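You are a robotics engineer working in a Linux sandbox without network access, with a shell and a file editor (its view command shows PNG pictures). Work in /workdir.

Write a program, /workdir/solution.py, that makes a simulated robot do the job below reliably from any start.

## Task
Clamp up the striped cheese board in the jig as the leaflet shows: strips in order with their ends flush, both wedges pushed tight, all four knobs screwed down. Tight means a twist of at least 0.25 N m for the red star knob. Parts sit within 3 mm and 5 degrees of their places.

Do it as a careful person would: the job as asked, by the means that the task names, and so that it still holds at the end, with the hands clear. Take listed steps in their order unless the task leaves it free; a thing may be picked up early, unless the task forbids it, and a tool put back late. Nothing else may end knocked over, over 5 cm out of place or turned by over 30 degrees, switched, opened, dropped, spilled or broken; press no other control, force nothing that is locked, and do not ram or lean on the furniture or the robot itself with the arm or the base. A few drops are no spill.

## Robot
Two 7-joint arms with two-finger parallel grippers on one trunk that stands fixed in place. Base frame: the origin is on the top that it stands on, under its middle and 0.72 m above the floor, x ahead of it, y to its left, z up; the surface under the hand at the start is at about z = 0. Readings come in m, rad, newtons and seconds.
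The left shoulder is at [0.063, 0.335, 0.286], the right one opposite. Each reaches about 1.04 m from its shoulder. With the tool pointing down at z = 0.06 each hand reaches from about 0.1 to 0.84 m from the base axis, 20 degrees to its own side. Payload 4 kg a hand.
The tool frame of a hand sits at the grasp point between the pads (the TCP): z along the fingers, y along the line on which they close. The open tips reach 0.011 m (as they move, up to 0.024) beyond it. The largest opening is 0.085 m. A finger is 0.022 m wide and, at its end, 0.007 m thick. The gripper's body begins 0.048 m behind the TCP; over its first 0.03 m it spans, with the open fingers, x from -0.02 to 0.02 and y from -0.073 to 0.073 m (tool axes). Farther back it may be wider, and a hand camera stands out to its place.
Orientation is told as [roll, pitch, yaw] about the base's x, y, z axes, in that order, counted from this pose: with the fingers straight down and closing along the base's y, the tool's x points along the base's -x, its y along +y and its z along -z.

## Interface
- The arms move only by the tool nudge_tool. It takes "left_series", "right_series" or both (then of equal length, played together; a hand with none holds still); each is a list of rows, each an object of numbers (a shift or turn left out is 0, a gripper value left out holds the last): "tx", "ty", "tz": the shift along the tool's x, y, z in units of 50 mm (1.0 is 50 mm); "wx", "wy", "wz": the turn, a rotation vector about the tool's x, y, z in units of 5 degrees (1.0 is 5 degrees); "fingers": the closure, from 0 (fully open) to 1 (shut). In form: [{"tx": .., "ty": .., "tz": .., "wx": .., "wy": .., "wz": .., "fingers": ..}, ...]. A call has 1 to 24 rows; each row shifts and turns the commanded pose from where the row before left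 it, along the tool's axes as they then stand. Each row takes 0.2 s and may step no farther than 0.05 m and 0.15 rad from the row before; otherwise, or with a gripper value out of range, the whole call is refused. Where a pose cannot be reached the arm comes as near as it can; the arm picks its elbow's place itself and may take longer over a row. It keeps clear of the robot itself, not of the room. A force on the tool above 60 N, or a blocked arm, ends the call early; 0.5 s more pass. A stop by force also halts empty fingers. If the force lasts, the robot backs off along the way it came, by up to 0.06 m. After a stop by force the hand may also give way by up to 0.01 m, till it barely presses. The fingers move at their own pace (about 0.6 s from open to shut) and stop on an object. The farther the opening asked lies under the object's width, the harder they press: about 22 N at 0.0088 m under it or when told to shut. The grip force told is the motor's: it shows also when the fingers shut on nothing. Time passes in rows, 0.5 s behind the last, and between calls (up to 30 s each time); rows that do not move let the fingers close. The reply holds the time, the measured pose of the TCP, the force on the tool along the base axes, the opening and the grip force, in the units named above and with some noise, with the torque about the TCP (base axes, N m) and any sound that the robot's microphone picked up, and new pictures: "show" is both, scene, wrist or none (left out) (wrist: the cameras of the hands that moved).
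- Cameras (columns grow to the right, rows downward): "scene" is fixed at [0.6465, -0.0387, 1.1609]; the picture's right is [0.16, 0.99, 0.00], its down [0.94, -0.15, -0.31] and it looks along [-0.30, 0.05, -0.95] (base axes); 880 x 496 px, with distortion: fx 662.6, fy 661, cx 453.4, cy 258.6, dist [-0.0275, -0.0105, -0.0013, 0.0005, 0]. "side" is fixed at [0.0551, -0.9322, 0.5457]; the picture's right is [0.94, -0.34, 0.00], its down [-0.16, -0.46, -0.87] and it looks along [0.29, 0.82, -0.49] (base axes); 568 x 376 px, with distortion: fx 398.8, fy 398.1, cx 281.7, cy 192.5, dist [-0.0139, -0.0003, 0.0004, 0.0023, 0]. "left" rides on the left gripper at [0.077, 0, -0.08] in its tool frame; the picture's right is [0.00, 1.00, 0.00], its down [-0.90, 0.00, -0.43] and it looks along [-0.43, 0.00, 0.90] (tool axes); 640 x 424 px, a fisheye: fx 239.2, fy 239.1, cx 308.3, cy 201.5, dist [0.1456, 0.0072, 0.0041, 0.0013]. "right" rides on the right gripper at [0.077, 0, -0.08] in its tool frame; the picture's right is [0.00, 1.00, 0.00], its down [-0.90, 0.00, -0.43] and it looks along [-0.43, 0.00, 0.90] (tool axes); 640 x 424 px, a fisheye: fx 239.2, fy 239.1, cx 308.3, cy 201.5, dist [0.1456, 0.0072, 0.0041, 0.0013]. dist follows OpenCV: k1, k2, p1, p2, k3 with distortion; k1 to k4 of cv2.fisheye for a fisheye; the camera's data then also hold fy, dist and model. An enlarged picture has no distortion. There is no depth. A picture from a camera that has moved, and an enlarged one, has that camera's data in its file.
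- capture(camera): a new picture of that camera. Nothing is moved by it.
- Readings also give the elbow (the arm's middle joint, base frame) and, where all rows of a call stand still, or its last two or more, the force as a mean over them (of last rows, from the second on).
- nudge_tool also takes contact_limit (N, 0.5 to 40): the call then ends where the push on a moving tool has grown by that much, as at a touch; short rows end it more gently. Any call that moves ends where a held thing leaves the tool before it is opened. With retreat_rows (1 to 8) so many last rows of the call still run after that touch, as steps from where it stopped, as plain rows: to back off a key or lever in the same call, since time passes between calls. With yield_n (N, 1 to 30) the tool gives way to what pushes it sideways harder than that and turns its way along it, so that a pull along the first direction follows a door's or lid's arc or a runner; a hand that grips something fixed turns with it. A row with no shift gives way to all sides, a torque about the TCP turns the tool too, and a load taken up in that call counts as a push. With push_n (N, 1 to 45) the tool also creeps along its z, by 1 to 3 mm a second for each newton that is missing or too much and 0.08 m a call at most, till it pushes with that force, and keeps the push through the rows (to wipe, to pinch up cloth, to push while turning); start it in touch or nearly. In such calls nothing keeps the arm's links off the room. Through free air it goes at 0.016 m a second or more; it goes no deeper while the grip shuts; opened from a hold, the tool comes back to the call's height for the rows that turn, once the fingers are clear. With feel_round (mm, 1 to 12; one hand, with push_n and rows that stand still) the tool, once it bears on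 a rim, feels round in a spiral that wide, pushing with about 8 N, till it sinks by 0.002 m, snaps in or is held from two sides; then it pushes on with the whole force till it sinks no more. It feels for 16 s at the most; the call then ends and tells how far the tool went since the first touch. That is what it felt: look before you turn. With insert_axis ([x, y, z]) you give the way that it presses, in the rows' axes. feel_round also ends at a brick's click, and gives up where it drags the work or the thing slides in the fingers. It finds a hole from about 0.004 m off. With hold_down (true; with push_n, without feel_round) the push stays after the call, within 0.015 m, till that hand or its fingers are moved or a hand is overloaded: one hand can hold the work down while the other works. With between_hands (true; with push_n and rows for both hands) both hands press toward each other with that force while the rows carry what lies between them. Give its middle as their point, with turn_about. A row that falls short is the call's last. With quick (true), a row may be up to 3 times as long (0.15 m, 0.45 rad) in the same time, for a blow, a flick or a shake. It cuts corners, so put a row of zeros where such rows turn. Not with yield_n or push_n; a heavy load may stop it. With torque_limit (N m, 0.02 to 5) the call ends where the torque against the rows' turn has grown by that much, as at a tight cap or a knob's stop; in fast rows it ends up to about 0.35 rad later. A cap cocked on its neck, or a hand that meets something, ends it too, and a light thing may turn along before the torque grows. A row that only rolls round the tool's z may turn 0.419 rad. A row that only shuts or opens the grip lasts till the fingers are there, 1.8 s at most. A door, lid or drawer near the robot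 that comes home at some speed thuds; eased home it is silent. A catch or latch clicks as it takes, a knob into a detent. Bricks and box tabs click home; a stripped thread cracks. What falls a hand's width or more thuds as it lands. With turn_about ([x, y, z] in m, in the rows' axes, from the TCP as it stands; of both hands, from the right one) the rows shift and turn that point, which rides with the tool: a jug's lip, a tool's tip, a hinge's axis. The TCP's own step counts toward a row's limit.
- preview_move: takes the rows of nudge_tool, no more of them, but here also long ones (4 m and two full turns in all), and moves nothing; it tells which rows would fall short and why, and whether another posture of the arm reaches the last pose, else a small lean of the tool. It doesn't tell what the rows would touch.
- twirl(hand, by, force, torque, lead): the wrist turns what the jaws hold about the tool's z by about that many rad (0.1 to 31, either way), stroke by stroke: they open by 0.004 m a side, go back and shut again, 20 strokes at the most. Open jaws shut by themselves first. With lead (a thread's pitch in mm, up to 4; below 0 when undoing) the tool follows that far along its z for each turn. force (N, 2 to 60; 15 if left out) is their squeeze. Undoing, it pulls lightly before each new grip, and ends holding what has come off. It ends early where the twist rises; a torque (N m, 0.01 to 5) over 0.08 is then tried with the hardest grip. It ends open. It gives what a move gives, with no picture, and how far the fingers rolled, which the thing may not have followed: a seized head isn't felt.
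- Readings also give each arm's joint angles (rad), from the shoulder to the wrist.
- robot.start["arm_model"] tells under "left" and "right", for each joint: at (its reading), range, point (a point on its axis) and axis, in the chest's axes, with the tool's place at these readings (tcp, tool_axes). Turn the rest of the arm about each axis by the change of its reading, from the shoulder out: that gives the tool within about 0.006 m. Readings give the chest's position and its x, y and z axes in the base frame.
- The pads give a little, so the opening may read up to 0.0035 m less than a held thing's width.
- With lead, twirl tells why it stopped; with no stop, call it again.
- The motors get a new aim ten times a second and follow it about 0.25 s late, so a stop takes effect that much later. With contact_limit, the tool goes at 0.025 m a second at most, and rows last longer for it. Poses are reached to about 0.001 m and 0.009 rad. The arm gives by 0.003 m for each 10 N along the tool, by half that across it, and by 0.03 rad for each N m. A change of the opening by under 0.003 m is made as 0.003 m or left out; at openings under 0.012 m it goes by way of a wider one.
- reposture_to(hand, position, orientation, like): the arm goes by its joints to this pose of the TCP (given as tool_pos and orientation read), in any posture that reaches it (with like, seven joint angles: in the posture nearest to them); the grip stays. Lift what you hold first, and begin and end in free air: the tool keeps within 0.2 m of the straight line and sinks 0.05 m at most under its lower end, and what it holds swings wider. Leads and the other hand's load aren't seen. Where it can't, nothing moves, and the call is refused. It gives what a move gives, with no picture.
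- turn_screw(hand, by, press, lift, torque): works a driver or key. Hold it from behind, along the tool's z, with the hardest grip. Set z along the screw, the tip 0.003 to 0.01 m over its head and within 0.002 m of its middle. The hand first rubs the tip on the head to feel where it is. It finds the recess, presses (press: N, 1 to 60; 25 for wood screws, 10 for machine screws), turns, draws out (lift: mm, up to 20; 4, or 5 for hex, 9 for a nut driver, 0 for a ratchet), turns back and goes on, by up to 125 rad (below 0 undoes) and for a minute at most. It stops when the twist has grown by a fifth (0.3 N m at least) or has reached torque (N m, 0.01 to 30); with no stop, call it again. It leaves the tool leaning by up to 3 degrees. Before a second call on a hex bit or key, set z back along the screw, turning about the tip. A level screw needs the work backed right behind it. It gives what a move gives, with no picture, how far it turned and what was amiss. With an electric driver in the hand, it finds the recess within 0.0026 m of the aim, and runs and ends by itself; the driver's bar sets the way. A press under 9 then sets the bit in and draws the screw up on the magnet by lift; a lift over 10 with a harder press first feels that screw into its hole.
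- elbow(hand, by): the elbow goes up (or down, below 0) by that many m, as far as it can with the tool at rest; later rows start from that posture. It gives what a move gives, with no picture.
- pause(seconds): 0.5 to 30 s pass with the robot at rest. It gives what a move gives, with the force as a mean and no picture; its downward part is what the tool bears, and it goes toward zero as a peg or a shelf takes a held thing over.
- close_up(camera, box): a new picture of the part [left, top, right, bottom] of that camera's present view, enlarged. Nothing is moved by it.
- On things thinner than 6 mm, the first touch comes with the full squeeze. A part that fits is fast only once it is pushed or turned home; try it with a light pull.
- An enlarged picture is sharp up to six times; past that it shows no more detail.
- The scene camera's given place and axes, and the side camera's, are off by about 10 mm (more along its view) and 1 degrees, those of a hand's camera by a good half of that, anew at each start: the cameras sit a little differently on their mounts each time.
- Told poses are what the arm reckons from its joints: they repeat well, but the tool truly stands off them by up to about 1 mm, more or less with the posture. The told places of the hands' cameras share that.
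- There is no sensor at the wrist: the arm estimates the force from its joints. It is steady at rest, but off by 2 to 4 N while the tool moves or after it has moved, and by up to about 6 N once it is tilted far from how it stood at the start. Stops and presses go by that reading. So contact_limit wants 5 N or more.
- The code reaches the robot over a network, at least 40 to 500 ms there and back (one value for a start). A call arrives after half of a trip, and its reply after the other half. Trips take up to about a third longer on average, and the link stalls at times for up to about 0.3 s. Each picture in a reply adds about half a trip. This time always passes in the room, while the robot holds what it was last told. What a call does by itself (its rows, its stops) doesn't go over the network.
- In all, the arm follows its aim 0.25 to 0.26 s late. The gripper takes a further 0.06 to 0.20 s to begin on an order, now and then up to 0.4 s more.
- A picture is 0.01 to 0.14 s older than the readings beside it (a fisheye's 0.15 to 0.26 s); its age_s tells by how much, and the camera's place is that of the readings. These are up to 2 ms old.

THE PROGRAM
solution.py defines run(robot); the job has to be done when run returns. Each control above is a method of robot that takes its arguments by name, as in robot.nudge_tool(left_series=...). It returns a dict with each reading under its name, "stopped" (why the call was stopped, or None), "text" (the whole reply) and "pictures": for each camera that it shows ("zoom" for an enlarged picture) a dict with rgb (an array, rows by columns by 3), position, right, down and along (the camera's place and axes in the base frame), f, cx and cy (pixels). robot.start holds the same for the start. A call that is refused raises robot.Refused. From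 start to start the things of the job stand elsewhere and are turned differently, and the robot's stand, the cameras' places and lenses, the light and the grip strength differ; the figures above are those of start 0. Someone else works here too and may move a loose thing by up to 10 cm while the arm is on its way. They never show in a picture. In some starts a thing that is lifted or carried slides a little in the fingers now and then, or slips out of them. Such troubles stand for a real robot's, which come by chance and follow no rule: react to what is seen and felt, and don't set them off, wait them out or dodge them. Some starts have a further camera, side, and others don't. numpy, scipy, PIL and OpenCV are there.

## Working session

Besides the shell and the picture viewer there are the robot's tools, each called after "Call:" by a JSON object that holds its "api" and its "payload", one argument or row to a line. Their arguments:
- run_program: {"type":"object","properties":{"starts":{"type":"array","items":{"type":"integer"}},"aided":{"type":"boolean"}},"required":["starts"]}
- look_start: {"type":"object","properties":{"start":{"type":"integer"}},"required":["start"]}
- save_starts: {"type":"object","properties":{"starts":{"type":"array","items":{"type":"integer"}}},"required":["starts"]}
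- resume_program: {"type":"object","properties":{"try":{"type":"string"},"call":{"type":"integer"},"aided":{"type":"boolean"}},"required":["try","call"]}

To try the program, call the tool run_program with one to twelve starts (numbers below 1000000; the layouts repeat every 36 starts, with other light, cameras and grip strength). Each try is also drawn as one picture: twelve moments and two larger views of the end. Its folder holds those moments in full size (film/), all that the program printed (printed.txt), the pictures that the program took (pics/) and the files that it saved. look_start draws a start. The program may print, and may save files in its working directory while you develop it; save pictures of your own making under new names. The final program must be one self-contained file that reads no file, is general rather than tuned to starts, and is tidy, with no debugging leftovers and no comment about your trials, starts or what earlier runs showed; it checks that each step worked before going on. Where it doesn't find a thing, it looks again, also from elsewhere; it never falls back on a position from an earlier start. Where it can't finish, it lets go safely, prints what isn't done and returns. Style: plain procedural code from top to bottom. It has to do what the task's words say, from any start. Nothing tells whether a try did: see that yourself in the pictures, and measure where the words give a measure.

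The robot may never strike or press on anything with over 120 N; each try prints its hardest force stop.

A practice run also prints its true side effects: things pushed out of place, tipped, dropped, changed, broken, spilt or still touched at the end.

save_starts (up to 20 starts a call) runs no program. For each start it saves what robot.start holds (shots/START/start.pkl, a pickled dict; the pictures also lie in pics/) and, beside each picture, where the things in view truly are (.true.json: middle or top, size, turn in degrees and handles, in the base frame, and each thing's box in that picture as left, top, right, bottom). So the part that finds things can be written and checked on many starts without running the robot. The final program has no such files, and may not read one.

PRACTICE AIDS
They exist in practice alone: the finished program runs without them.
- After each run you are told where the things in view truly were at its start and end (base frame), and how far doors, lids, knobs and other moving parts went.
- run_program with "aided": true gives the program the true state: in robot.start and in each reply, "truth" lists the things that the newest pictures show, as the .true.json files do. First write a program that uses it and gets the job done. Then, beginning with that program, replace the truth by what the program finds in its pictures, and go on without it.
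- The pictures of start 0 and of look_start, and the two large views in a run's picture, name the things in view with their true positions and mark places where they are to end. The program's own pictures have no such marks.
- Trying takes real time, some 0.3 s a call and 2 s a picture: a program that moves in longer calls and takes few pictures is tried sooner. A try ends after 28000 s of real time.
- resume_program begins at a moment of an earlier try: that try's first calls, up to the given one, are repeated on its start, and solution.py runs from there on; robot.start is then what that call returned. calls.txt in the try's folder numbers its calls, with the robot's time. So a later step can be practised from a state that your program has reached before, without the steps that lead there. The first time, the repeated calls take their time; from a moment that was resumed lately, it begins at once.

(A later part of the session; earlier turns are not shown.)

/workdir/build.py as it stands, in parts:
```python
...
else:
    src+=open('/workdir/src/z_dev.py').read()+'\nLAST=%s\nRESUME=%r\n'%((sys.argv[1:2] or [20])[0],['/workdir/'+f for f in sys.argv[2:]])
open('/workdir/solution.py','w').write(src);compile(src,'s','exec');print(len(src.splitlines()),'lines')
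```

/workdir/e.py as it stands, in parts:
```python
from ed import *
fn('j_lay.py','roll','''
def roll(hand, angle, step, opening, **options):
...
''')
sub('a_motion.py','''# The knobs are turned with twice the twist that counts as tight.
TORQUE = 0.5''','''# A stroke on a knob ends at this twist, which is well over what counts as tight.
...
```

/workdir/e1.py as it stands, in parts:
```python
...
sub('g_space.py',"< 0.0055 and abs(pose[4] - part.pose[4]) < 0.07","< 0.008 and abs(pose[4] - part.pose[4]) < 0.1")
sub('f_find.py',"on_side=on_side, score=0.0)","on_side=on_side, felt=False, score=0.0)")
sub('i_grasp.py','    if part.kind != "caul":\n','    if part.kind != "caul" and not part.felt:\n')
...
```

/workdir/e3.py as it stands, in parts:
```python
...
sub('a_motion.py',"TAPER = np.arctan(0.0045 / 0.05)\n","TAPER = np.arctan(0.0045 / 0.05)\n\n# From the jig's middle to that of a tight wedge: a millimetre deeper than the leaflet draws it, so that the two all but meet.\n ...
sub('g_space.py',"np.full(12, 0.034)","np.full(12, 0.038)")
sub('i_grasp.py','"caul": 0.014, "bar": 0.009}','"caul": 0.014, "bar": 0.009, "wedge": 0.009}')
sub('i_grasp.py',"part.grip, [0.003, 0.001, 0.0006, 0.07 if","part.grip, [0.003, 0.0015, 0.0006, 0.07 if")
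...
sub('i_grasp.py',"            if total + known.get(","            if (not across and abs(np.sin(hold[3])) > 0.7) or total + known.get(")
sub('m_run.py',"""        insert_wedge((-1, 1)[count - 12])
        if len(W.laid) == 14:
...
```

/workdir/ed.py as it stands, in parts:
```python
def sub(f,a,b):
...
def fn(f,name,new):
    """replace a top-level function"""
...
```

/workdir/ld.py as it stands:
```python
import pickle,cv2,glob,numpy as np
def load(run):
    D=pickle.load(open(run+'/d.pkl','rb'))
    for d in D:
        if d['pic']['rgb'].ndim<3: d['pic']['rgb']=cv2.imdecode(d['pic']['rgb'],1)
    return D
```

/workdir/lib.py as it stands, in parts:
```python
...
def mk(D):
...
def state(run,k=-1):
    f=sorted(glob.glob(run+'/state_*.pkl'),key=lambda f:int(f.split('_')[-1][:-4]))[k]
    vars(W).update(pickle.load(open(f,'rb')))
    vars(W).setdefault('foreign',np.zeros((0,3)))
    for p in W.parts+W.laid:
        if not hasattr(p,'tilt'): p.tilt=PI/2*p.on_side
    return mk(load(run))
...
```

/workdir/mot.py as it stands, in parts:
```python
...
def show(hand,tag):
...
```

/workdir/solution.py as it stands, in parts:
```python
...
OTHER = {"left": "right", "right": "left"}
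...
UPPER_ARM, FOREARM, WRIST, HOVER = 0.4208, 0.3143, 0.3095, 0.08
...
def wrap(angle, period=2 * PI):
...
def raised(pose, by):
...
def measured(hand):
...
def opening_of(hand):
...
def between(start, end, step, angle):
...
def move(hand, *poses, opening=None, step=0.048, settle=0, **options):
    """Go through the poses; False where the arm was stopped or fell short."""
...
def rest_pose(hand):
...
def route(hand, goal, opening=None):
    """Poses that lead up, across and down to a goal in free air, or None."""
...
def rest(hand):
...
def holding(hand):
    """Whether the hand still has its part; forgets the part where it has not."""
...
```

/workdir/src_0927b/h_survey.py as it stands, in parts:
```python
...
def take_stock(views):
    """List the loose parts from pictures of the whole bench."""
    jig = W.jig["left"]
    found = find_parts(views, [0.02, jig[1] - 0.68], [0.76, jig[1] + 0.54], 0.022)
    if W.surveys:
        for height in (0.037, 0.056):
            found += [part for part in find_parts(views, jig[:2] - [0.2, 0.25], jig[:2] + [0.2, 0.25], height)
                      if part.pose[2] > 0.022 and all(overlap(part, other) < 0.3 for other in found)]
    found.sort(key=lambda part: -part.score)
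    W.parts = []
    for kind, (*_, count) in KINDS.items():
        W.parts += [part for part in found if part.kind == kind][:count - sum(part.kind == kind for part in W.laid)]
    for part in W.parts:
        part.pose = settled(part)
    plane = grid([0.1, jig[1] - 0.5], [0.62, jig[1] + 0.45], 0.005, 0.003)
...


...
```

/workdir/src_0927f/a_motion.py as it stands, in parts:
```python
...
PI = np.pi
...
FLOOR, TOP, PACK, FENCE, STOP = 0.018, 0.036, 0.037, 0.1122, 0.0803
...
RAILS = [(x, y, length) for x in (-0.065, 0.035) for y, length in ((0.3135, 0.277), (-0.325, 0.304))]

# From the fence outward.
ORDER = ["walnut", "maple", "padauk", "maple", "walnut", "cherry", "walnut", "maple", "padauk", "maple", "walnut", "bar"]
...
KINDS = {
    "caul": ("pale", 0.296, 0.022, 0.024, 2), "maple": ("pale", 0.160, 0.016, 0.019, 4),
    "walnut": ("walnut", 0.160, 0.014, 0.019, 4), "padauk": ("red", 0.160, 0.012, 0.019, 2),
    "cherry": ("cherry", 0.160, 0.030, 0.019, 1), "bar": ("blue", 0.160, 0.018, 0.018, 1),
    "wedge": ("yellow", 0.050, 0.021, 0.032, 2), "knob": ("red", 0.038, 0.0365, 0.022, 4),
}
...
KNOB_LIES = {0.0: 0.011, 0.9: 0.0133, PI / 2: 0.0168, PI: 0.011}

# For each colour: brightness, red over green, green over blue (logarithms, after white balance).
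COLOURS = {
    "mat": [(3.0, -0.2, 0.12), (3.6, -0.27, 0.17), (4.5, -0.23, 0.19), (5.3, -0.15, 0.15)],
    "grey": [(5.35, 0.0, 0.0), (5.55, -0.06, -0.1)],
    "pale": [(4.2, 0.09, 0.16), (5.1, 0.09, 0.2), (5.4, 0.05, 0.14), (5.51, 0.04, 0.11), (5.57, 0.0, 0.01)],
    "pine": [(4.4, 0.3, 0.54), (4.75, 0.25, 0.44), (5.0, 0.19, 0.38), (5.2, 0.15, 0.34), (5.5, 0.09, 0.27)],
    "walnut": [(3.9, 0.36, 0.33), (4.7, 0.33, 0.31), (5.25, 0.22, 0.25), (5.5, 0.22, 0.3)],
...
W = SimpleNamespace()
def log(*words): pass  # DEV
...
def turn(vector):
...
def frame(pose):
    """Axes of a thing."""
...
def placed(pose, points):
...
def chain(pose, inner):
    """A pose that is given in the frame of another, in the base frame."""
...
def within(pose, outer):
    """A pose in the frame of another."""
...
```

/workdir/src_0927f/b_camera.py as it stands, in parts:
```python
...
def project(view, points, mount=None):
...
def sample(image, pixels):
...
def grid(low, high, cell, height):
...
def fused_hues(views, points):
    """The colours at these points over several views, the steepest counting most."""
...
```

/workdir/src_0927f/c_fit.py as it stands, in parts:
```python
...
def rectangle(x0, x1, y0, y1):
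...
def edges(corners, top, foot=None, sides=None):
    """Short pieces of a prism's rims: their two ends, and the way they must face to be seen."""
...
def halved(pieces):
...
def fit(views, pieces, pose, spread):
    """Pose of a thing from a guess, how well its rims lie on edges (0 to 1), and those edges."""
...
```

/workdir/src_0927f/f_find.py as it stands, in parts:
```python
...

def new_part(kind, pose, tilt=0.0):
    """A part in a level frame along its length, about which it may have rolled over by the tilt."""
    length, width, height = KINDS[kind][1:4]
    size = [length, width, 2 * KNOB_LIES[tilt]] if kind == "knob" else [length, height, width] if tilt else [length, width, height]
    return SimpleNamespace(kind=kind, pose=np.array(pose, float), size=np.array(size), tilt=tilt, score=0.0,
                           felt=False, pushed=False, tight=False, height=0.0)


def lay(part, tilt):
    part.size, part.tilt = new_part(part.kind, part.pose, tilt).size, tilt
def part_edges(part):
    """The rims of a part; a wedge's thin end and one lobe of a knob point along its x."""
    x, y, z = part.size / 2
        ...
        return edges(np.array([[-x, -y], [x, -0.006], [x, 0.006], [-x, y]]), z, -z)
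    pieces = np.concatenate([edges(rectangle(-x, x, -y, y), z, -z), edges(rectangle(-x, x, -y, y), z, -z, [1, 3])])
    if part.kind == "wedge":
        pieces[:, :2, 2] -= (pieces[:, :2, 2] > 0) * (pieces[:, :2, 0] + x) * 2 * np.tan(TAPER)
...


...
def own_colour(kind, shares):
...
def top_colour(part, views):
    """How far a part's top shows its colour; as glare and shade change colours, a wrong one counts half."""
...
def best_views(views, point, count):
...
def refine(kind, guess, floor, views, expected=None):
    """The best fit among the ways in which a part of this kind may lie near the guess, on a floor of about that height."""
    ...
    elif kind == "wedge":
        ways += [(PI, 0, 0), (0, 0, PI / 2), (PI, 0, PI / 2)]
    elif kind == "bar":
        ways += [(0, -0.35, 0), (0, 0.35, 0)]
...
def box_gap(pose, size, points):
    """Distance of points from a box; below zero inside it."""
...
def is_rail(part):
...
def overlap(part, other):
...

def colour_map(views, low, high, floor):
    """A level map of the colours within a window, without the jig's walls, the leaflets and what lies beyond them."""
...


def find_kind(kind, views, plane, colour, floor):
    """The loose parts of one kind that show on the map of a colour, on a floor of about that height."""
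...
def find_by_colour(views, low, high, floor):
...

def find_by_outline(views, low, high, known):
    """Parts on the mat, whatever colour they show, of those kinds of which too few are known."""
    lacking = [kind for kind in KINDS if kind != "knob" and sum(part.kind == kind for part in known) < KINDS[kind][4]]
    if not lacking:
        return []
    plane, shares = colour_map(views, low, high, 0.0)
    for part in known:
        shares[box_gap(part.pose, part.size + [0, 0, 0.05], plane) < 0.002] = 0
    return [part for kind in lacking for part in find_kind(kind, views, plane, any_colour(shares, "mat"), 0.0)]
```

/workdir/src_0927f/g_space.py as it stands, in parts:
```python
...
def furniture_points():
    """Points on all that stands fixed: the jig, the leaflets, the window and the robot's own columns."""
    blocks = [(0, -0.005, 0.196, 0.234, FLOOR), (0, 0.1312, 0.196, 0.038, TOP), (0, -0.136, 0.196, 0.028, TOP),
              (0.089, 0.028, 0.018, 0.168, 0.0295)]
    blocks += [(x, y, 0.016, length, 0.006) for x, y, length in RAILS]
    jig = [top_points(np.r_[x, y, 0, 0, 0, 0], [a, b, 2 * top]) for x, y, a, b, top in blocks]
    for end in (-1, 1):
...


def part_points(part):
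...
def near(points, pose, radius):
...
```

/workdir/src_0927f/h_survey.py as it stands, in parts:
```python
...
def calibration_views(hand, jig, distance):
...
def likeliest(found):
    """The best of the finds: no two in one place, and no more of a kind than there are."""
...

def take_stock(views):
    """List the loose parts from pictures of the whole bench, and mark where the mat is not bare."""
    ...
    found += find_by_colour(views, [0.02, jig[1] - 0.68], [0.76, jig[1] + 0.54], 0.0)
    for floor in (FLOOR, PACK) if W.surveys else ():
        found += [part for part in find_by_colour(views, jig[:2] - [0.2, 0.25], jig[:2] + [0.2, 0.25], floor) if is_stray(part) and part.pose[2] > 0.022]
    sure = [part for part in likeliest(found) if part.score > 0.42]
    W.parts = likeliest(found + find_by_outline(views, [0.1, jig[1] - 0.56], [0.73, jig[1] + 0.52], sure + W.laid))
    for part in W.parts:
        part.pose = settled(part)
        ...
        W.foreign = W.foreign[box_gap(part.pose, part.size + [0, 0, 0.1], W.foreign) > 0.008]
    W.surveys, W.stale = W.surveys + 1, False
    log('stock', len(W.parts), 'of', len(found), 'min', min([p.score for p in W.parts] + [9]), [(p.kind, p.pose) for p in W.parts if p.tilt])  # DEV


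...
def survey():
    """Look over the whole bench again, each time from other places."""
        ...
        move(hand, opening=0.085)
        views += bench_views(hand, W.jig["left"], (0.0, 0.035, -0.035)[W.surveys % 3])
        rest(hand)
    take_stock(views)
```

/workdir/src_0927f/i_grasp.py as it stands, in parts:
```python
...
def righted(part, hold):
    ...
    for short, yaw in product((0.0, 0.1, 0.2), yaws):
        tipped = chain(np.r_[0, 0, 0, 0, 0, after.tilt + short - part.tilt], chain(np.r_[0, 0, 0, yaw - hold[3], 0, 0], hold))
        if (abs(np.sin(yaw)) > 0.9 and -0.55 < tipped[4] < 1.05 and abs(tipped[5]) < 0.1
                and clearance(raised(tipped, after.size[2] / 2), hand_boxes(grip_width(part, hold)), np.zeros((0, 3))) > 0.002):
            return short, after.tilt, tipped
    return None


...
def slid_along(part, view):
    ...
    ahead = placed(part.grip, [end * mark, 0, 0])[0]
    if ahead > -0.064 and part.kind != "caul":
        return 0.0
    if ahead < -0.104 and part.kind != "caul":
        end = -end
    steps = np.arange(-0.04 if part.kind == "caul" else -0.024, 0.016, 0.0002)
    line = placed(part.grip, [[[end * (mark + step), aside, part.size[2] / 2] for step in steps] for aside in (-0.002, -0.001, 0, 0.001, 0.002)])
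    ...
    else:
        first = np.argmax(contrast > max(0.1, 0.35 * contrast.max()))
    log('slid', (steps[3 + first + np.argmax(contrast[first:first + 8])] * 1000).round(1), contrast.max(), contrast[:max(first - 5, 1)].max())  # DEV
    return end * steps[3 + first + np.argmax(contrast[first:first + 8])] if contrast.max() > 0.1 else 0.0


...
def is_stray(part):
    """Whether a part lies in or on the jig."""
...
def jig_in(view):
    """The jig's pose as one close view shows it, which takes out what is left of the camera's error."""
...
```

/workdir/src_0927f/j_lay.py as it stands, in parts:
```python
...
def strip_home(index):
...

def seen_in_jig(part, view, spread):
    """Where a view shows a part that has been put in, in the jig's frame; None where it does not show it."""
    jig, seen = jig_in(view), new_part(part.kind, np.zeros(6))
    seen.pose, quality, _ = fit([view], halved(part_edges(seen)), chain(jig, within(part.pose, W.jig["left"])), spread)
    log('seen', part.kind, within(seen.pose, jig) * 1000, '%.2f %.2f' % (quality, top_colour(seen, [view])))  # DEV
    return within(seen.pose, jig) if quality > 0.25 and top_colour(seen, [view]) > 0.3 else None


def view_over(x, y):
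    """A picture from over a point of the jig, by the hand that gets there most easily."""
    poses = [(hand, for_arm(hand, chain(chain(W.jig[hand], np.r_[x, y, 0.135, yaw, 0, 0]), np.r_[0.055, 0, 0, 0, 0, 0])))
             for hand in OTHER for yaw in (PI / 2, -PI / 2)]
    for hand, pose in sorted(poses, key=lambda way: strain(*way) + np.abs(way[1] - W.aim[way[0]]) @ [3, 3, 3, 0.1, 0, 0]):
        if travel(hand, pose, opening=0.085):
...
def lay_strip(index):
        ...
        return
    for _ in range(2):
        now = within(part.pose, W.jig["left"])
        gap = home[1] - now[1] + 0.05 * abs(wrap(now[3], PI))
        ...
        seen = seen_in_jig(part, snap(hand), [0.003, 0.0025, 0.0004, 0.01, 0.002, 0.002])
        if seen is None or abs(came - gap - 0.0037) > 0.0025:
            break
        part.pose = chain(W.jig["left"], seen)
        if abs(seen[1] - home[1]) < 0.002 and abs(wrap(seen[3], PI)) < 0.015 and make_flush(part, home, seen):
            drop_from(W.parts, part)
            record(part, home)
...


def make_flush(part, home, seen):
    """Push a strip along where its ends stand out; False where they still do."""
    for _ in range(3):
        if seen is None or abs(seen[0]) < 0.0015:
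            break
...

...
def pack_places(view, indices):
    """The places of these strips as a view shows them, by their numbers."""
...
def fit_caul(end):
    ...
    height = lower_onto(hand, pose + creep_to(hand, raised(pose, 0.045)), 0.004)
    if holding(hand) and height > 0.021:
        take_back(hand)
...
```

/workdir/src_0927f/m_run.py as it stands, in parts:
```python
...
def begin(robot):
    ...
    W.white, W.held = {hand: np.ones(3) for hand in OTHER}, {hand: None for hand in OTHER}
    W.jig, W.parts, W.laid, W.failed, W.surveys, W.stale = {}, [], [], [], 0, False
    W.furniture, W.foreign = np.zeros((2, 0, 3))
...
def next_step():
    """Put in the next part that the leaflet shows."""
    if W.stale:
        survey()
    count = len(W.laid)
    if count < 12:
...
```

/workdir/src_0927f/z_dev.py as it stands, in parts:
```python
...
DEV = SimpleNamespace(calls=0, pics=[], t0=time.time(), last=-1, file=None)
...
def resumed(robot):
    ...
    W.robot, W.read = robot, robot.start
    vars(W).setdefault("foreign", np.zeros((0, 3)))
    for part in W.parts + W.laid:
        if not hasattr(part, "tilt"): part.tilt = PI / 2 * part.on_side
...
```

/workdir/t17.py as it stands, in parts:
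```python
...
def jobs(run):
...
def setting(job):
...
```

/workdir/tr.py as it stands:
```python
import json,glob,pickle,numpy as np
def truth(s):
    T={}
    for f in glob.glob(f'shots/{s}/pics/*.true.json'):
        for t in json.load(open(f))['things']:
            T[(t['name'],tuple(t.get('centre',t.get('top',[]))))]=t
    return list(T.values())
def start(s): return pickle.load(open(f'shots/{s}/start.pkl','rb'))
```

```bash
cd /workdir; cat > p1.py <<'E'
from ed import *
# --- slide reading
sub('i_grasp.py','''    if ahead > -0.064 and part.kind != "caul":
        return 0.0
    if ahead < -0.104 and part.kind != "caul":
        end = -end
''','''    if part.kind != "caul" and not -0.112 < ahead < -0.064:
        return 0.0
''')
sub('i_grasp.py','first = np.argmax(contrast > max(0.1, 0.35 * contrast.max()))','first = np.argmax(contrast > 0.11)')
sub('i_grasp.py','if contrast.max() > 0.1 else 0.0','if contrast.max() > 0.11 else 0.0')

# --- the jig's blocks
sub('a_motion.py','''# From the fence outward.''','''# The jig's floor, fence, front rail and end stop, and those rails: x, y, their sizes, and the top.
BLOCKS = [(0, -0.005, 0.196, 0.234, FLOOR), (0, 0.1312, 0.196, 0.038, TOP), (0, -0.136, 0.196, 0.028, TOP),
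          (0.089, 0.028, 0.018, 0.168, 0.0295)] + [(x, y, 0.016, length, 0.006) for x, y, length in RAILS]

# From the fence outward.''')
sub('g_space.py','''    blocks = [(0, -0.005, 0.196, 0.234, FLOOR), (0, 0.1312, 0.196, 0.038, TOP), (0, -0.136, 0.196, 0.028, TOP),
              (0.089, 0.028, 0.018, 0.168, 0.0295)]
    blocks += [(x, y, 0.016, length, 0.006) for x, y, length in RAILS]
''','')
sub('g_space.py','in blocks]','in BLOCKS]')

# --- wedge on end
sub('a_motion.py','''# For each colour: brightness''','''# The tilt that marks a wedge which stands on its thick end.
ON_END = -PI / 2

# For each colour: brightness''')
fn('f_find.py','new_part','''
def new_part(kind, pose, tilt=0.0):
    """A part in a level frame, about whose x it may have tipped over by the tilt; x is its length unless it stands on end."""
    length, width, height = KINDS[kind][1:4]
    sizes = {0.0: [length, width, height], PI / 2: [length, height, width], ON_END: [width, height, length]}
    size = [length, width, 2 * KNOB_LIES[tilt]] if kind == "knob" else sizes[tilt]
    return SimpleNamespace(kind=kind, pose=np.array(pose, float), size=np.array(size), tilt=tilt, score=0.0,
                           felt=False, pushed=False, tight=False, height=0.0)
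''')
sub('f_find.py','''    pieces = np.concatenate([edges(rectangle(-x, x, -y, y), z, -z), edges(rectangle(-x, x, -y, y), z, -z, [1, 3])])
''','''    if part.tilt == ON_END:
        pieces = halved(edges(rectangle(-x, x, -y, y), z, -z))
        pieces[:, :2, 0] *= np.where(pieces[:, :2, 2] > 0, 0.006 / x, 1)
        uprights = [[[a * x, b * y, -z], [a * 0.006, b * y, z], facing] for a, b in product((-1, 1), repeat=2) for facing in ([a, 0, 0], [0, b, 0])]
        return np.concatenate([pieces, uprights])
    pieces = np.concatenate([edges(rectangle(-x, x, -y, y), z, -z), edges(rectangle(-x, x, -y, y), z, -z, [1, 3])])
''')
sub('f_find.py','''        ways += [(PI, 0, 0), (0, 0, PI / 2), (PI, 0, PI / 2)]
''','''        ways += [(PI, 0, 0), (0, 0, PI / 2), (PI, 0, PI / 2)] + [(k * PI / 6, 0, ON_END) for k in range(6)]
''')
sub('i_grasp.py','after.tilt + short - part.tilt], chain','after.tilt + short - abs(part.tilt)], chain')
sub('i_grasp.py','''            return short, after.tilt, tipped
''','''            return short, after.tilt, chain(np.r_[0, 0, 0, PI / 2 * (part.tilt == ON_END), 0, 0], tipped)
''')

# --- colours by pixel
fn('b_camera.py','hues','''
def hues_at(view, pixels):
    """How far each pixel's colour agrees with each of the known colours; all zero where it is not in sight."""
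    rgb = sample(view.rgb, pixels)
    logs = np.log(np.where(rgb > 250, 255, np.minimum(rgb / W.white[view.hand], 255)) + 8, dtype=np.float32)
    light, red, green = logs.mean(-1), logs[..., 0] - logs[..., 1], logs[..., 1] - logs[..., 2]
    shares = []
    for table in COLOURS.values():
        levels, reds, greens = np.transpose(table)
        a, b = np.interp(light, levels, reds), np.interp(light, levels, greens)
        shares.append(1 / (1 + ((red - a) ** 2 + (green - b) ** 2) / (0.07 + 0.1 * np.hypot(a, b)) ** 2) ** 3)
    shares = np.stack(shares, -1)
    return np.float32(shares / shares.sum(-1, keepdims=True) * (sample(view.clear, pixels) > 0.99)[..., None])


def hues(view, points):
    return hues_at(view, project(view, points))
''')

# --- search in space
fn('f_find.py','colour_map','''
def off_limits(points):
    """Where the leaflets stand, and what lies beyond them or belongs to the next place on the bench."""
    x, y, _ = np.moveaxis((points - W.leaflet[:3]) @ turn([0, 0, W.leaflet[3]]), -1, 0)
    return ((x > -0.004) & (np.abs(y) < 0.212)) | (x > 0.195) | (((points - W.jig["left"][:3]) @ frame(W.jig["left"]))[..., 1] < -0.66)


def colour_map(views, low, high, floor):
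    """A level map of the colours within a window, without the jig's walls."""
    plane = grid(low, high, 0.002, max(floor + 0.019, 0.022))
    shares = fused_hues(views, plane)
    x, y, _ = np.moveaxis((plane - W.jig["left"][:3]) @ frame(W.jig["left"]), -1, 0)
    walls = (y > FENCE) | (y < -0.121) | ((x > STOP) & (y > -0.057))
    shares[(np.abs(x) < 0.1) & (np.abs(y) < 0.152) & (walls | (floor < FLOOR))] = 0
    shares[off_limits(plane)] = 0
    return plane, shares
''')
s=open('src/f_find.py').read().rstrip('\n')+'''


def unexplained(view, kind, known):
    """A half-size picture: above 0 where a kind's colour shows, below 0 where not, and 0 where a known thing has that colour too."""
    shares = hues_at(view, np.mgrid[:len(view.rgb):2, :len(view.rgb):2].T)
    image = np.ascontiguousarray(own_colour(kind, shares) - 0.5 * shares.sum(-1))
    boxes = [(part.pose, part.size) for part in known if KINDS[part.kind][0] == KINDS[kind][0]]
    if KINDS[kind][0] in ("pale", "walnut"):
        boxes += [(chain(W.jig["left"], np.r_[x, y, top / 2, 0, 0, 0]), [a, b, top]) for x, y, a, b, top in BLOCKS[1:]]
    for pose, size in boxes:
        corners = placed(pose, np.array(list(product((-0.5, 0.5), repeat=3))) * np.add(size, 0.002))
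        cv2.fillConvexPoly(image, cv2.convexHull(np.int32(np.clip(project(view, corners), -2e4, 2e4) / 2)), 0)
    return image


def space_guesses(kind, views, known):
    """Poses, at any height and slope, at which a part of this kind would account for colour that nothing known explains."""
    jig, cell, dice = W.jig["left"], np.array([0.003, 0.003, 0.005]), np.random.default_rng(W.surveys)
    cells = np.stack([grid([0.08, jig[1] - 0.6], [0.75, jig[1] + 0.53], cell[0], z) for z in np.arange(0.002, 0.1, cell[2])], 2)
    volume, seen = np.zeros((2,) + cells.shape[:3], np.float32)
    for view in views:
        pixels = project(view, cells)
        weight = sample(view.clear, pixels) * np.clip(1.2 - np.linalg.norm(cells[:, :, :1, :2] - view.place[:2], axis=-1) / 0.3, 0, 1)
        volume, seen = volume + weight * sample(unexplained(view, kind, known), pixels / 2), seen + weight
    volume = np.pad(np.where(off_limits(cells), -0.5, volume / np.maximum(seen, 0.3)), 1, constant_values=-0.5)
    inner = np.array(list(product(np.linspace(-0.47, 0.47, 12), (-0.3, 0.3), (-0.3, 0.3)))) * KINDS[kind][1:4]
    found = []
    while len(found) < 4 and volume.max() > 0.15:
        spots = cells[0, 0, 0] + (np.argwhere(volume > 0.4 * volume.max()) - 1) * cell
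        tries = np.c_[dice.choice(spots, 20000), dice.uniform(0, PI, 20000), dice.normal(0, 0.1, 20000)]
        for width in (1.0, 0.6, 0.4, 0.2, 0.1):
            frames = Rotation.from_euler("ZY", tries[:, 3:]).as_matrix()
            index = np.int32(np.clip((tries[:, None, :3] + inner @ frames.transpose(0, 2, 1) - cells[0, 0, 0]) / cell + 1.5, 0, np.array(volume.shape) - 1))
            merits = volume[tuple(index.T)].mean(0) - 0.05 * np.abs(tries[:, 4])
            best = np.argsort(-merits)[:30]
            pose, merit = np.r_[tries[best[:10]].mean(0) if width < 0.2 else tries[best[0]], 0], merits[best[0]]
            steps = dice.normal(0, width, (3000, 5)) * [0.1 * KINDS[kind][1], 0.003, 0.005, 0.007 / KINDS[kind][1], 0.06]
            parents = dice.choice(best, 3000)
            tries = np.r_[tries[best], tries[parents] + np.c_[np.einsum("nij,nj->ni", frames[parents], steps[:, :3]), steps[:, 3:]]]
        pose = np.r_[tries[0], 0]
        log('space', kind, within(pose, jig), '%.2f' % merit)  # DEV
        if merit < 0.05:
            break
        found.append(pose)
        volume[1:-1, 1:-1, 1:-1][box_gap(pose, np.add(KINDS[kind][1:4], [0, 0, 0.02]), cells) < 0.003] = -0.2
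    return found


def find_in_space(kind, views, known):
    """Parts of a kind that lie on the jig or on other parts."""
    points = np.concatenate([W.furniture] + [part_points(part) for part in known])
    parts = []
    for guess in space_guesses(kind, views, known):
        floor = guess[2] - KINDS[kind][3] / 2
        if KINDS[kind][1] < 0.1:
            under = near(points, guess, 0.012)[:, 2]
            floor, guess[4] = under[under < guess[2]].max(initial=0), 0
        if best := best_views(views, guess, 5):
            parts.append(refine(kind, guess, floor, best))
            log('  ->', within(parts[-1].pose, W.jig["left"]), parts[-1].tilt, '%.2f' % parts[-1].score)  # DEV
    return [part for part in parts if part.score > 0.25 and not is_rail(part) and all(overlap(part, other) < 0.3 for other in W.laid)]
'''
open('src/f_find.py','w').write(s)
sub('f_find.py','''            pose, merit = np.r_[tries[best[:10]].mean(0) if width < 0.2 else tries[best[0]], 0], merits[best[0]]
''','')
sub('f_find.py','''        pose = np.r_[tries[0], 0]
''','''        pose, merit = np.r_[tries[0], 0], merits.max()
''')
sub('h_survey.py','''    for floor in (FLOOR, PACK) if W.surveys else ():
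        found += [part for part in find_by_colour(views, jig[:2] - [0.2, 0.25], jig[:2] + [0.2, 0.25], floor) if is_stray(part) and part.pose[2] > 0.022]
    sure = [part for part in likeliest(found) if part.score > 0.42]
    W.parts = likeliest(found + find_by_outline(views, [0.1, jig[1] - 0.56], [0.73, jig[1] + 0.52], sure + W.laid))
''','''    if W.surveys:
        found += [part for part in find_by_colour(views, jig[:2] - [0.2, 0.25], jig[:2] + [0.2, 0.25], FLOOR) if is_stray(part) and part.pose[2] > 0.022]
    found += find_by_outline(views, [0.1, jig[1] - 0.56], [0.73, jig[1] + 0.52], certain(found))
    known = certain(found)
    W.parts = likeliest(found + [part for kind in lacking(known) for part in find_in_space(kind, views, known)])
''')
sub('h_survey.py','''def take_stock(views):''','''def certain(found):
    """The parts whose places are not in doubt."""
    return [part for part in likeliest(found) if part.score > 0.42] + W.laid


def take_stock(views):''')
sub('f_find.py','''def find_by_outline(views, low, high, known):
    """Parts on the mat, whatever colour they show, of those kinds of which too few are known."""
    lacking = [kind for kind in KINDS if kind != "knob" and sum(part.kind == kind for part in known) < KINDS[kind][4]]
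    if not lacking:
        return []
''','''def lacking(known):
    """The kinds of which too few are known."""
    return [kind for kind in KINDS if sum(part.kind == kind for part in known) < KINDS[kind][4]]


def find_by_outline(views, low, high, known):
    """Parts of the lacking kinds on the mat, whatever colour they show."""
    kinds = [kind for kind in lacking(known) if kind != "knob"]
    if not kinds:
        return []
''')
sub('f_find.py','return [part for kind in lacking for part in find_kind(','return [part for kind in kinds for part in find_kind(')
sub('h_survey.py','''    W.surveys, W.stale = W.surveys + 1, False
''','''    W.surveys, W.misses = W.surveys + 1, W.misses + 1 if lacking(W.parts + W.laid) else 0
    W.stale = 0 < W.misses < 3
''')
sub('m_run.py','W.jig, W.parts, W.laid, W.failed, W.surveys, W.stale = {}, [], [], [], 0, False','W.jig, W.parts, W.laid, W.failed = {}, [], [], []\n    W.surveys, W.misses, W.stale = 0, 0, False')
sub('m_run.py','''    if W.stale:
        survey()
''','''    while W.stale:
        survey()
''')
sub('h_survey.py','''(0.0, 0.035, -0.035)[W.surveys % 3])
''','''(0.0, 0.035, -0.035)[W.surveys % 3])
        if hand == ("left" if W.jig["left"][1] > 0 else "right"):
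            views += calibration_views(hand, W.jig[hand], 0.31)
''')
sub('z_dev.py','''    vars(W).setdefault("foreign", np.zeros((0, 3)))
''','''    vars(W).setdefault("misses", 0)
''')
sub('/workdir/lib.py','''    vars(W).setdefault('foreign',np.zeros((0,3)))
''','''    vars(W).setdefault('foreign',np.zeros((0,3)));vars(W).setdefault('misses',0)
''')
E
python p1.py && cat > t27.py <<'E'
"""t27.py run,call ...: redo a survey, verbosely"""
from t17 import *
lib.log=lambda *a:print(*a) if a[0] in('space','  ->') else None
for arg in sys.argv[1:]:
    run,b=arg.split(',');job=[j for j in jobs('runs/'+run) if j[2]==int(b)][0];V=setting(job)
    t=time.process_time();take_stock(V);print(arg,len(V),'%.0fs'%(time.process_time()-t),'lack',lacking(W.parts+W.laid))
    for p in W.parts:
        if p.tilt or p.pose[2]>0.02 or p.score<0.45: print('   ',p.kind,p.pose,p.tilt,'%.2f'%p.score)
E
python t27.py 039_start70,528 039_start70,617 039_start61,519 039_start61,571 039_start61,734 039_start61,812
```

```text
space caul [ 0.072  0.014  0.073  1.643 -0.119  0.   ] 0.13
space caul [ 0.091  0.521  0.077 -3.141  0.09   0.   ] 0.08
space caul [-0.131  0.504  0.042  0.079  0.181  0.   ] 0.04
  -> [ 0.069  0.013  0.072  1.663 -0.146 -0.033] 0 0.43
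  -> [ 0.097  0.52   0.077  3.11   0.074 -0.012] 0 0.09
039_start70,528 10 28s lack []
    caul [ 0.417  0.533  0.07   1.663 -0.152 -0.033] 0 0.43
space caul [ 0.055 -0.01   0.045  1.676  0.117  0.   ] 0.21
space caul [-0.127  0.499  0.078  3.042 -0.011  0.   ] 0.13
space caul [-0.13   0.506  0.031  3.071 -0.009  0.   ] 0.12
space caul [0.102 0.522 0.089 0.005 0.004 0.   ] 0.10
  -> [ 0.054 -0.01   0.042  1.681  0.133 -0.047] 0 0.21
  -> [-0.127  0.496  0.077  3.015 -0.005  0.   ] 1.5707963267948966 0.06
  -> [-0.133  0.503  0.027  3.072 -0.007 -0.002] 1.5707963267948966 0.06
  -> [ 0.104  0.523  0.088 -0.002  0.001 -0.015] 1.5707963267948966 0.10
039_start70,617 10 33s lack ['caul']
039_start61,519 10 27s lack []
    wedge [ 0.449 -0.252  0.025  1.393  0.    -0.003] -1.5707963267948966 0.67
039_start61,571 10 21s lack []
    wedge [ 0.45  -0.252  0.025  4.525  0.     0.001] -1.5707963267948966 0.57
039_start61,734 10 25s lack []
    wedge [ 0.217 -0.078  0.025  1.584  0.     0.013] -1.5707963267948966 0.52
039_start61,812 10 26s lack []
    wedge [ 0.227 -0.078  0.025  1.746  0.    -0.017] -1.5707963267948966 0.48
```

```bash
cd /workdir; cat > t28.py <<'E'
from lib import *
import lib;lib.log=lambda *a:None
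from multiprocessing import Pool
cv2.setNumThreads(1)
def one(run):
    f=sorted(glob.glob(run+'/state_*.pkl'),key=lambda f:int(f.split('_')[-1][:-4]))[-1];vars(W).update(pickle.load(open(f,'rb')));out=[]
    for d in pickle.load(open(run+'/d.pkl','rb')):
        if d['tag'].split()[1] not in('lay_strip',): continue
        d['pic']['rgb']=cv2.imdecode(d['pic']['rgb'],1);v=mk([d])[0];i=d['laid'];jig=jig_in(v);p=new_part(ORDER[i],np.zeros(6));R=[]
        for s in (0,-0.008,-0.016,-0.024,0.008,0.016):
            p.pose,q,_=fit([v],halved(part_edges(p)),chain(jig,strip_home(i)+[s,0,0,0,0,0]),[0.003,0.0025,0.0004,0.01,0.002,0.002])
            R.append((within(p.pose,jig)[0]*1000,q,top_colour(p,[v])))
        out.append((run[5:],d['tag'].split()[0],i,np.array(R)))
    return out
pickle.dump(sum(Pool(2).map(one,sorted(glob.glob('runs/03[89]_*')),1),[]),open('seen.pkl','wb'))
E
time python t28.py; python - <<'E'
import pickle,numpy as np
np.set_printoptions(precision=2,suppress=True,linewidth=200)
D=pickle.load(open('/workdir/seen.pkl','rb'));print(len(D));m=[]
for run,c,i,R in D:
    far=np.abs(R[:,0]-R[0,0])>2.5;gain=R[far,1].max()-R[0,1];m.append(gain)
    if gain>-0.02: print(run,c,i,R[:,0].round(1),R[:,1],R[:,2])
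print(np.percentile(m,[5,50,90,95]))
E
```

```text
302
038_start49 346 10 [ -2.6  -2.6 -19.1 -19.1   8.7  18.3] [0.43 0.43 0.55 0.55 0.41 0.44] [0.82 0.82 0.95 0.95 0.81 0.78]
038_start49 359 10 [ -3.1  -3.2 -19.5 -19.5   8.   18. ] [0.42 0.42 0.55 0.55 0.42 0.44] [0.81 0.81 0.96 0.95 0.81 0.78]
038_start49 403 10 [ -3.2  -3.4 -19.2 -19.2  14.   13.8] [0.52 0.51 0.62 0.62 0.51 0.5 ] [0.85 0.85 0.96 0.96 0.78 0.78]
038_start50 88 0 [ -0.2  -9.9 -17.5 -22.9  14.8  14.7] [0.51 0.41 0.4  0.38 0.49 0.48] [0.79 0.79 0.71 0.71 0.78 0.78]
038_start52 140 2 [ -1.3  -8.  -12.9 -23.   13.7  13.6] [0.52 0.52 0.4  0.38 0.51 0.51] [1.   0.92 0.92 0.85 0.92 0.92]
038_start52 244 6 [ -1.1  -7.3  -7.9 -23.3  13.8  13.7] [0.53 0.52 0.49 0.36 0.48 0.48] [0.96 0.88 0.89 0.82 0.9  0.89]
038_start53 218 3 [ -0.1  -7.   -7.4 -22.8  13.6  13.7] [0.56 0.55 0.52 0.39 0.5  0.49] [0.95 0.88 0.88 0.88 0.95 0.95]
038_start55 219 5 [ -0.   -9.3  -9.3 -22.6   8.   14.2] [0.68 0.61 0.61 0.49 0.68 0.65] [0.98 0.94 0.94 0.89 0.93 0.93]
038_start56 140 2 [  1.3  -7.7 -10.4 -24.1  13.4  13.6] [0.57 0.56 0.46 0.4  0.53 0.54] [1.   0.92 0.92 0.85 0.92 0.92]
038_start56 231 4 [ -1.   -7.9 -11.1 -22.5   1.1  13.4] [0.53 0.52 0.43 0.36 0.52 0.5 ] [0.96 0.88 0.88 0.8  0.94 0.88]
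038_start56 285 6 [  0.8  -8.  -11.1 -26.6  13.5  13.5] [0.56 0.55 0.45 0.4  0.53 0.54] [0.93 0.85 0.87 0.79 0.87 0.87]
038_start57 281 6 [ -1.2  -8.3  -8.3 -28.1  13.7  13.6] [0.49 0.5  0.5  0.35 0.47 0.47] [0.97 0.9  0.9  0.75 0.94 0.94]
038_start59 165 3 [ -0.   -9.   -9.1 -19.3  14.3  14.3] [0.68 0.67 0.67 0.47 0.66 0.66] [0.93 0.9  0.9  0.82 0.93 0.93]
038_start59 390 10 [ -3.   -2.6  -9.1 -23.5   5.4  14.4] [0.71 0.72 0.72 0.51 0.69 0.64] [0.94 0.93 0.89 0.84 0.9  0.86]
039_start61 359 7 [ -0.4  -9.2  -9.3 -21.8  14.2  14.2] [0.68 0.66 0.63 0.44 0.64 0.64] [0.92 0.88 0.88 0.8  0.92 0.92]
039_start63 440 9 [ -2.9 -11.7 -11.7 -21.9  13.9  13.9] [0.59 0.74 0.74 0.5  0.56 0.56] [0.88 0.94 0.94 0.87 0.9  0.9 ]
039_start63 453 9 [ -3.  -11.9 -11.8 -22.1  13.9  13.8] [0.6  0.75 0.75 0.52 0.59 0.58] [0.89 0.94 0.94 0.87 0.9  0.9 ]
039_start63 498 9 [ -3.5 -11.8 -11.8 -22.1  13.2  13.5] [0.59 0.74 0.75 0.5  0.55 0.56] [0.85 0.91 0.91 0.85 0.9  0.9 ]
039_start63 530 10 [ -2.7  -8.5  -8.5 -23.8  14.   14. ] [0.68 0.75 0.73 0.54 0.62 0.62] [0.96 0.96 0.96 0.83 0.85 0.85]
039_start63 543 10 [ -3.   -8.5  -8.6 -24.2  13.6  13.7] [0.66 0.72 0.73 0.56 0.65 0.66] [0.92 0.96 0.97 0.81 0.83 0.83]
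039_start64 88 0 [ -0.5  -9.2 -14.4 -21.8  14.2  14.3] [0.67 0.61 0.52 0.47 0.65 0.66] [0.97 0.93 0.93 0.85 0.92 0.92]
039_start68 375 11 [ -0.1  -8.5  -8.8 -23.2   0.    9.2] [0.66 0.62 0.64 0.47 0.65 0.58] [1.   0.96 0.96 0.87 1.   0.96]
039_start71 411 9 [ -3.   -3.  -17.3 -17.3  14.   14.1] [0.63 0.62 0.76 0.76 0.58 0.59] [0.93 0.93 0.95 0.95 0.87 0.86]
039_start71 424 9 [ -2.8  -2.9 -17.3 -17.3  14.4  14.4] [0.62 0.62 0.74 0.73 0.57 0.58] [0.94 0.94 0.96 0.96 0.89 0.89]
039_start71 468 9 [ -4.1  -4.1 -17.8 -17.8  13.3  13.4] [0.59 0.59 0.71 0.71 0.54 0.54] [0.9  0.9  0.96 0.96 0.94 0.94]
[-0.13 -0.08 -0.03 -0.01]
real	0m22.790s
user	0m42.085s
sys	0m1.172s
```

```bash
cd /workdir; cat > p2.py <<'E'
from ed import *
fn('j_lay.py','seen_in_jig','''
def seen_in_jig(part, view, spread):
    """Where a view shows a part that has been put in, in the jig's frame; None where it does not show it."""
    jig, seen, finds = jig_in(view), new_part(part.kind, np.zeros(6)), []
    for shift in (0, -0.008, -0.016, -0.024, 0.008, 0.016) if part.kind in ORDER else (0,):
        guess = chain(jig, within(part.pose, W.jig["left"]) + [shift, 0, 0, 0, 0, 0])
        seen.pose, quality, _ = fit([view], halved(part_edges(seen)), guess, spread)
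        colour = top_colour(seen, [view])
        finds.append((quality + 0.7 * colour - 0.04 * bool(shift), quality > 0.25 and colour > 0.3, within(seen.pose, jig)))
    merit, good, place = max(finds, key=lambda find: find[0])
    log('seen', part.kind, place * 1000, '%.2f' % merit, good)  # DEV
    return place if good else None
''')
sub('j_lay.py','''    for _ in range(2):
        now = within''','''    for _ in range(3):
        now = within''')
sub('j_lay.py','''        if seen is None or abs(came - gap - 0.0037) > 0.0025:
            break
        part.pose = chain(W.jig["left"], seen)
        if abs(seen[1] - home[1]) < 0.002 and abs(wrap(seen[3], PI)) < 0.015 and make_flush(part, home, seen):
''','''        if seen is None or came - gap < 0.0012:
            break
        part.pose = chain(W.jig["left"], seen)
        borne = came - gap < 0.0062 and abs(seen[1] - home[1]) < 0.002 and abs(wrap(seen[3], PI)) < 0.015
        if borne and make_flush(part, home, seen):
''')
sub('j_lay.py','if holding(hand) and height > 0.021:','if holding(hand) and height > 0.015:')
s=open('src/z_dev.py').read()+'''

DROPS = False
DEV.dice, DEV.drops, DEV.dropped = None, 0, {}
plain_travel, plain_run_down, plain_tighten, plain_stock = travel, run_down, tighten_knob, take_stock


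def travel(hand, goal, opening=None):
    import inspect
    part = W.held[hand]
    if DROPS and part and inspect.stack()[1].function == "bring":
        if DEV.dice is None:
            DEV.dice = np.random.default_rng(int(abs(W.jig["left"][0] * 1e9)))
            DEV.first = DEV.dice.choice([0, 6, 11, 11])
        n = len(W.laid)
        chance = (0.0 if n < DEV.first else 0.3 if n < 11 else 0.75) * 0.5 ** DEV.dropped.get(n, 0)
        poses = route(hand, goal, opening)
        if poses and DEV.dice.random() < chance:
            DEV.dropped[n] = DEV.dropped.get(n, 0) + 1
            other = OTHER[hand]
            if np.abs(W.aim[other] - rest_pose(other)).max() > 0.01:
                rest(other)
            line = np.concatenate([between(a, b, 0.02, 0.1) for a, b in zip([W.aim[hand]] + poses, poses)])
            close = np.flatnonzero(np.linalg.norm(line[:, :2] - W.jig["left"][:2], axis=1) < 0.19)
            k = DEV.dice.choice(close) if len(close) and DEV.dice.random() < 0.8 else DEV.dice.integers(len(line))
            move(hand, *line[:k + 1])
            move(hand, *line[k + 1:k + 5:2], opening=min(0.085, opening_of(hand) + 0.02))
            move(hand, opening=0.0)
            log("FORCED", part.kind, within(measured(hand), W.jig["left"])[:4])
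            return False
    return plain_travel(hand, goal, opening)


def run_down(hand, part):
    if not DROPS:
        return plain_run_down(hand, part)
    move(hand, raised(W.aim[hand], HOVER))
    rest(hand)
    part.tight = True


def tighten_knob(part):
    if not DROPS:
        plain_tighten(part)


def take_stock(views):
    plain_stock(views)
    log("odd", [(p.kind, within(p.pose, W.jig["left"]), round(p.tilt, 1), round(float(p.score), 2)) for p in W.parts if p.tilt or p.pose[2] > 0.02 or p.score < 0.42], "LACK", lacking(W.parts + W.laid))
'''
open('src/z_dev.py','w').write(s)
sub('/workdir/build.py',"open('/workdir/solution.py','w')","import os\nif os.environ.get('DROPS'): src+='DROPS=True\\n'\nopen('/workdir/solution.py','w')")
E
python p2.py && cat > t29.py <<'E'
from lib import *
import lib;lib.log=lambda *a:None
from multiprocessing import Pool
cv2.setNumThreads(1)
def one(run):
    f=sorted(glob.glob(run+'/state_*.pkl'),key=lambda f:int(f.split('_')[-1][:-4]))[-1];vars(W).update(pickle.load(open(f,'rb')))
    D=[d for d in pickle.load(open(run+'/d.pkl','rb')) if 'view_over' in d['tag']][-2:]
    if len(D)<2: return
    for d in D: d['pic']['rgb']=cv2.imdecode(d['pic']['rgb'],1)
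    a,b=mk(D);P={**pack_places(b,range(7)),**pack_places(a,range(7,12))}
    print(run[5:],np.array([P[i][0]*1000 if i in P else np.nan for i in range(12)]).round(1),flush=True)
Pool(2).map(one,sorted(glob.glob('runs/03[89]_*')),1)
E
python t29.py; (time python t17.py '03[389]_*' 3) 2>&1 | grep -v "lack {} \[\]" | cut -c1-220 | tail -50
```

```text
038_start48 [-0.6 -0.7 -0.7 -0.8 -1.  -1.  -0.7 -0.1 -0.2 -0.2 -0.1 -1.2]
038_start49 [ 0.1  0.1 -0.2 -0.1 -0.1 -0.4 -0.3 -0.3 -0.3 -1.  -0.   0.7]
038_start50 [-0.2 -0.3 -0.2 -0.2 -0.1 -0.3 -0.4  nan -0.6 -0.4 -0.2  0.1]
038_start51 [ 0.1 -0.1 -0.2 -0.1 -0.4 -0.5 -0.4 -0.5 -0.4 -0.3 -0.6 -0.8]
038_start52 [ 0.2 -0.4 -0.2 -0.3 -0.2 -0.4 -0.4 -0.3 -0.3 -0.3 -0.4 -0.5]
038_start53 [-0.1 -0.  -0.8 -0.3 -0.5 -0.7 -0.7 -0.6 -0.4 -0.1  0.1  1.6]
038_start54 [-0.1 -0.2 -0.2 -0.3 -0.4 -0.4 -0.8 -0.8 -0.8 -0.6 -0.2  1. ]
038_start55 [ 0.1 -0.3 -0.3 -0.2 -0.3 -0.5 -0.5 -0.5 -0.5 -0.1 -0.   0.1]
038_start56 [-7.8  0.1 -0.2 -0.3 -1.4 -0.5  0.7 -0.1  0.8 -0.   0.9 -1.4]
038_start57 [ 0.2  0.  -0.5 -0.5 -0.3 -0.4 -0.4 -0.2 -0.4 -0.2 -0.1 -1. ]
038_start58 [-0.2 -0.3 -0.2 -0.3 -0.3 -0.6 -0.8 -0.9 -0.8 -0.6 -0.5 -0.3]
038_start59 [-0.1 -0.1 -0.3 -0.2 -0.3 -0.7 -0.6 -0.4 -0.6 -0.3 -0.1 -0.5]
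039_start60 [-0.2 -0.1 -0.5 -0.1 -0.2 -0.7 -0.4  nan -0.4 -0.6 -0.1 -0.5]
039_start62 [-0.1 -0.1 -0.5 -0.5 -0.5 -0.7 -0.2 -0.3 -0.3 -0.5 -0.1 -1.5]
039_start63 [-0.3 -0.1 -0.6 -0.7 -0.8 -0.9 -0.9 -0.8 -1.1 -0.5 -0.5 -1.3]
039_start64 [ 0.1 -0.3 -0.4 -0.3 -0.5 -0.5 -0.4 -0.3 -0.5 -0.4 -0.2 -0. ]
039_start66 [ 0.1 -0.1 -0.3 -0.2 -0.4 -0.5 -0.8 -0.8 -0.6 -0.3 -0.2  0.9]
039_start65 [-0.4 -0.9 -1.5 -1.2 -1.7 -1.6 -1.6  0.  -2.  -2.1 -2.2  0.1]
039_start67 [-0.  -0.1 -0.3 -0.1 -0.3 -0.4 -0.3  nan -0.6 -0.8 -0.8  1. ]
039_start68 [-0.8 -0.2 -0.5 -0.3 -0.6 -1.1 -0.9  nan -1.  -0.8 -0.3 -0.3]
039_start69 [-0.2 -0.3 -0.3 -0.2 -0.3 -0.6 -0.4 -0.3 -0.6 -0.2 -0.   0.5]
039_start70 [-0.4 -0.3 -1.1 -1.  -1.4 -1.2 -0.8 -0.7 -0.5 -0.5 -0.2 -0.3]
039_start71 [-0.  -0.5 -0.5 -0.9 -0.8 -0.9 -0.8 -0.8 -0.8 -0.2  0.  -0.2]
Still running in the background as job /tmp/bash_jobs.1000/355174a583cb (pid 9434).
```

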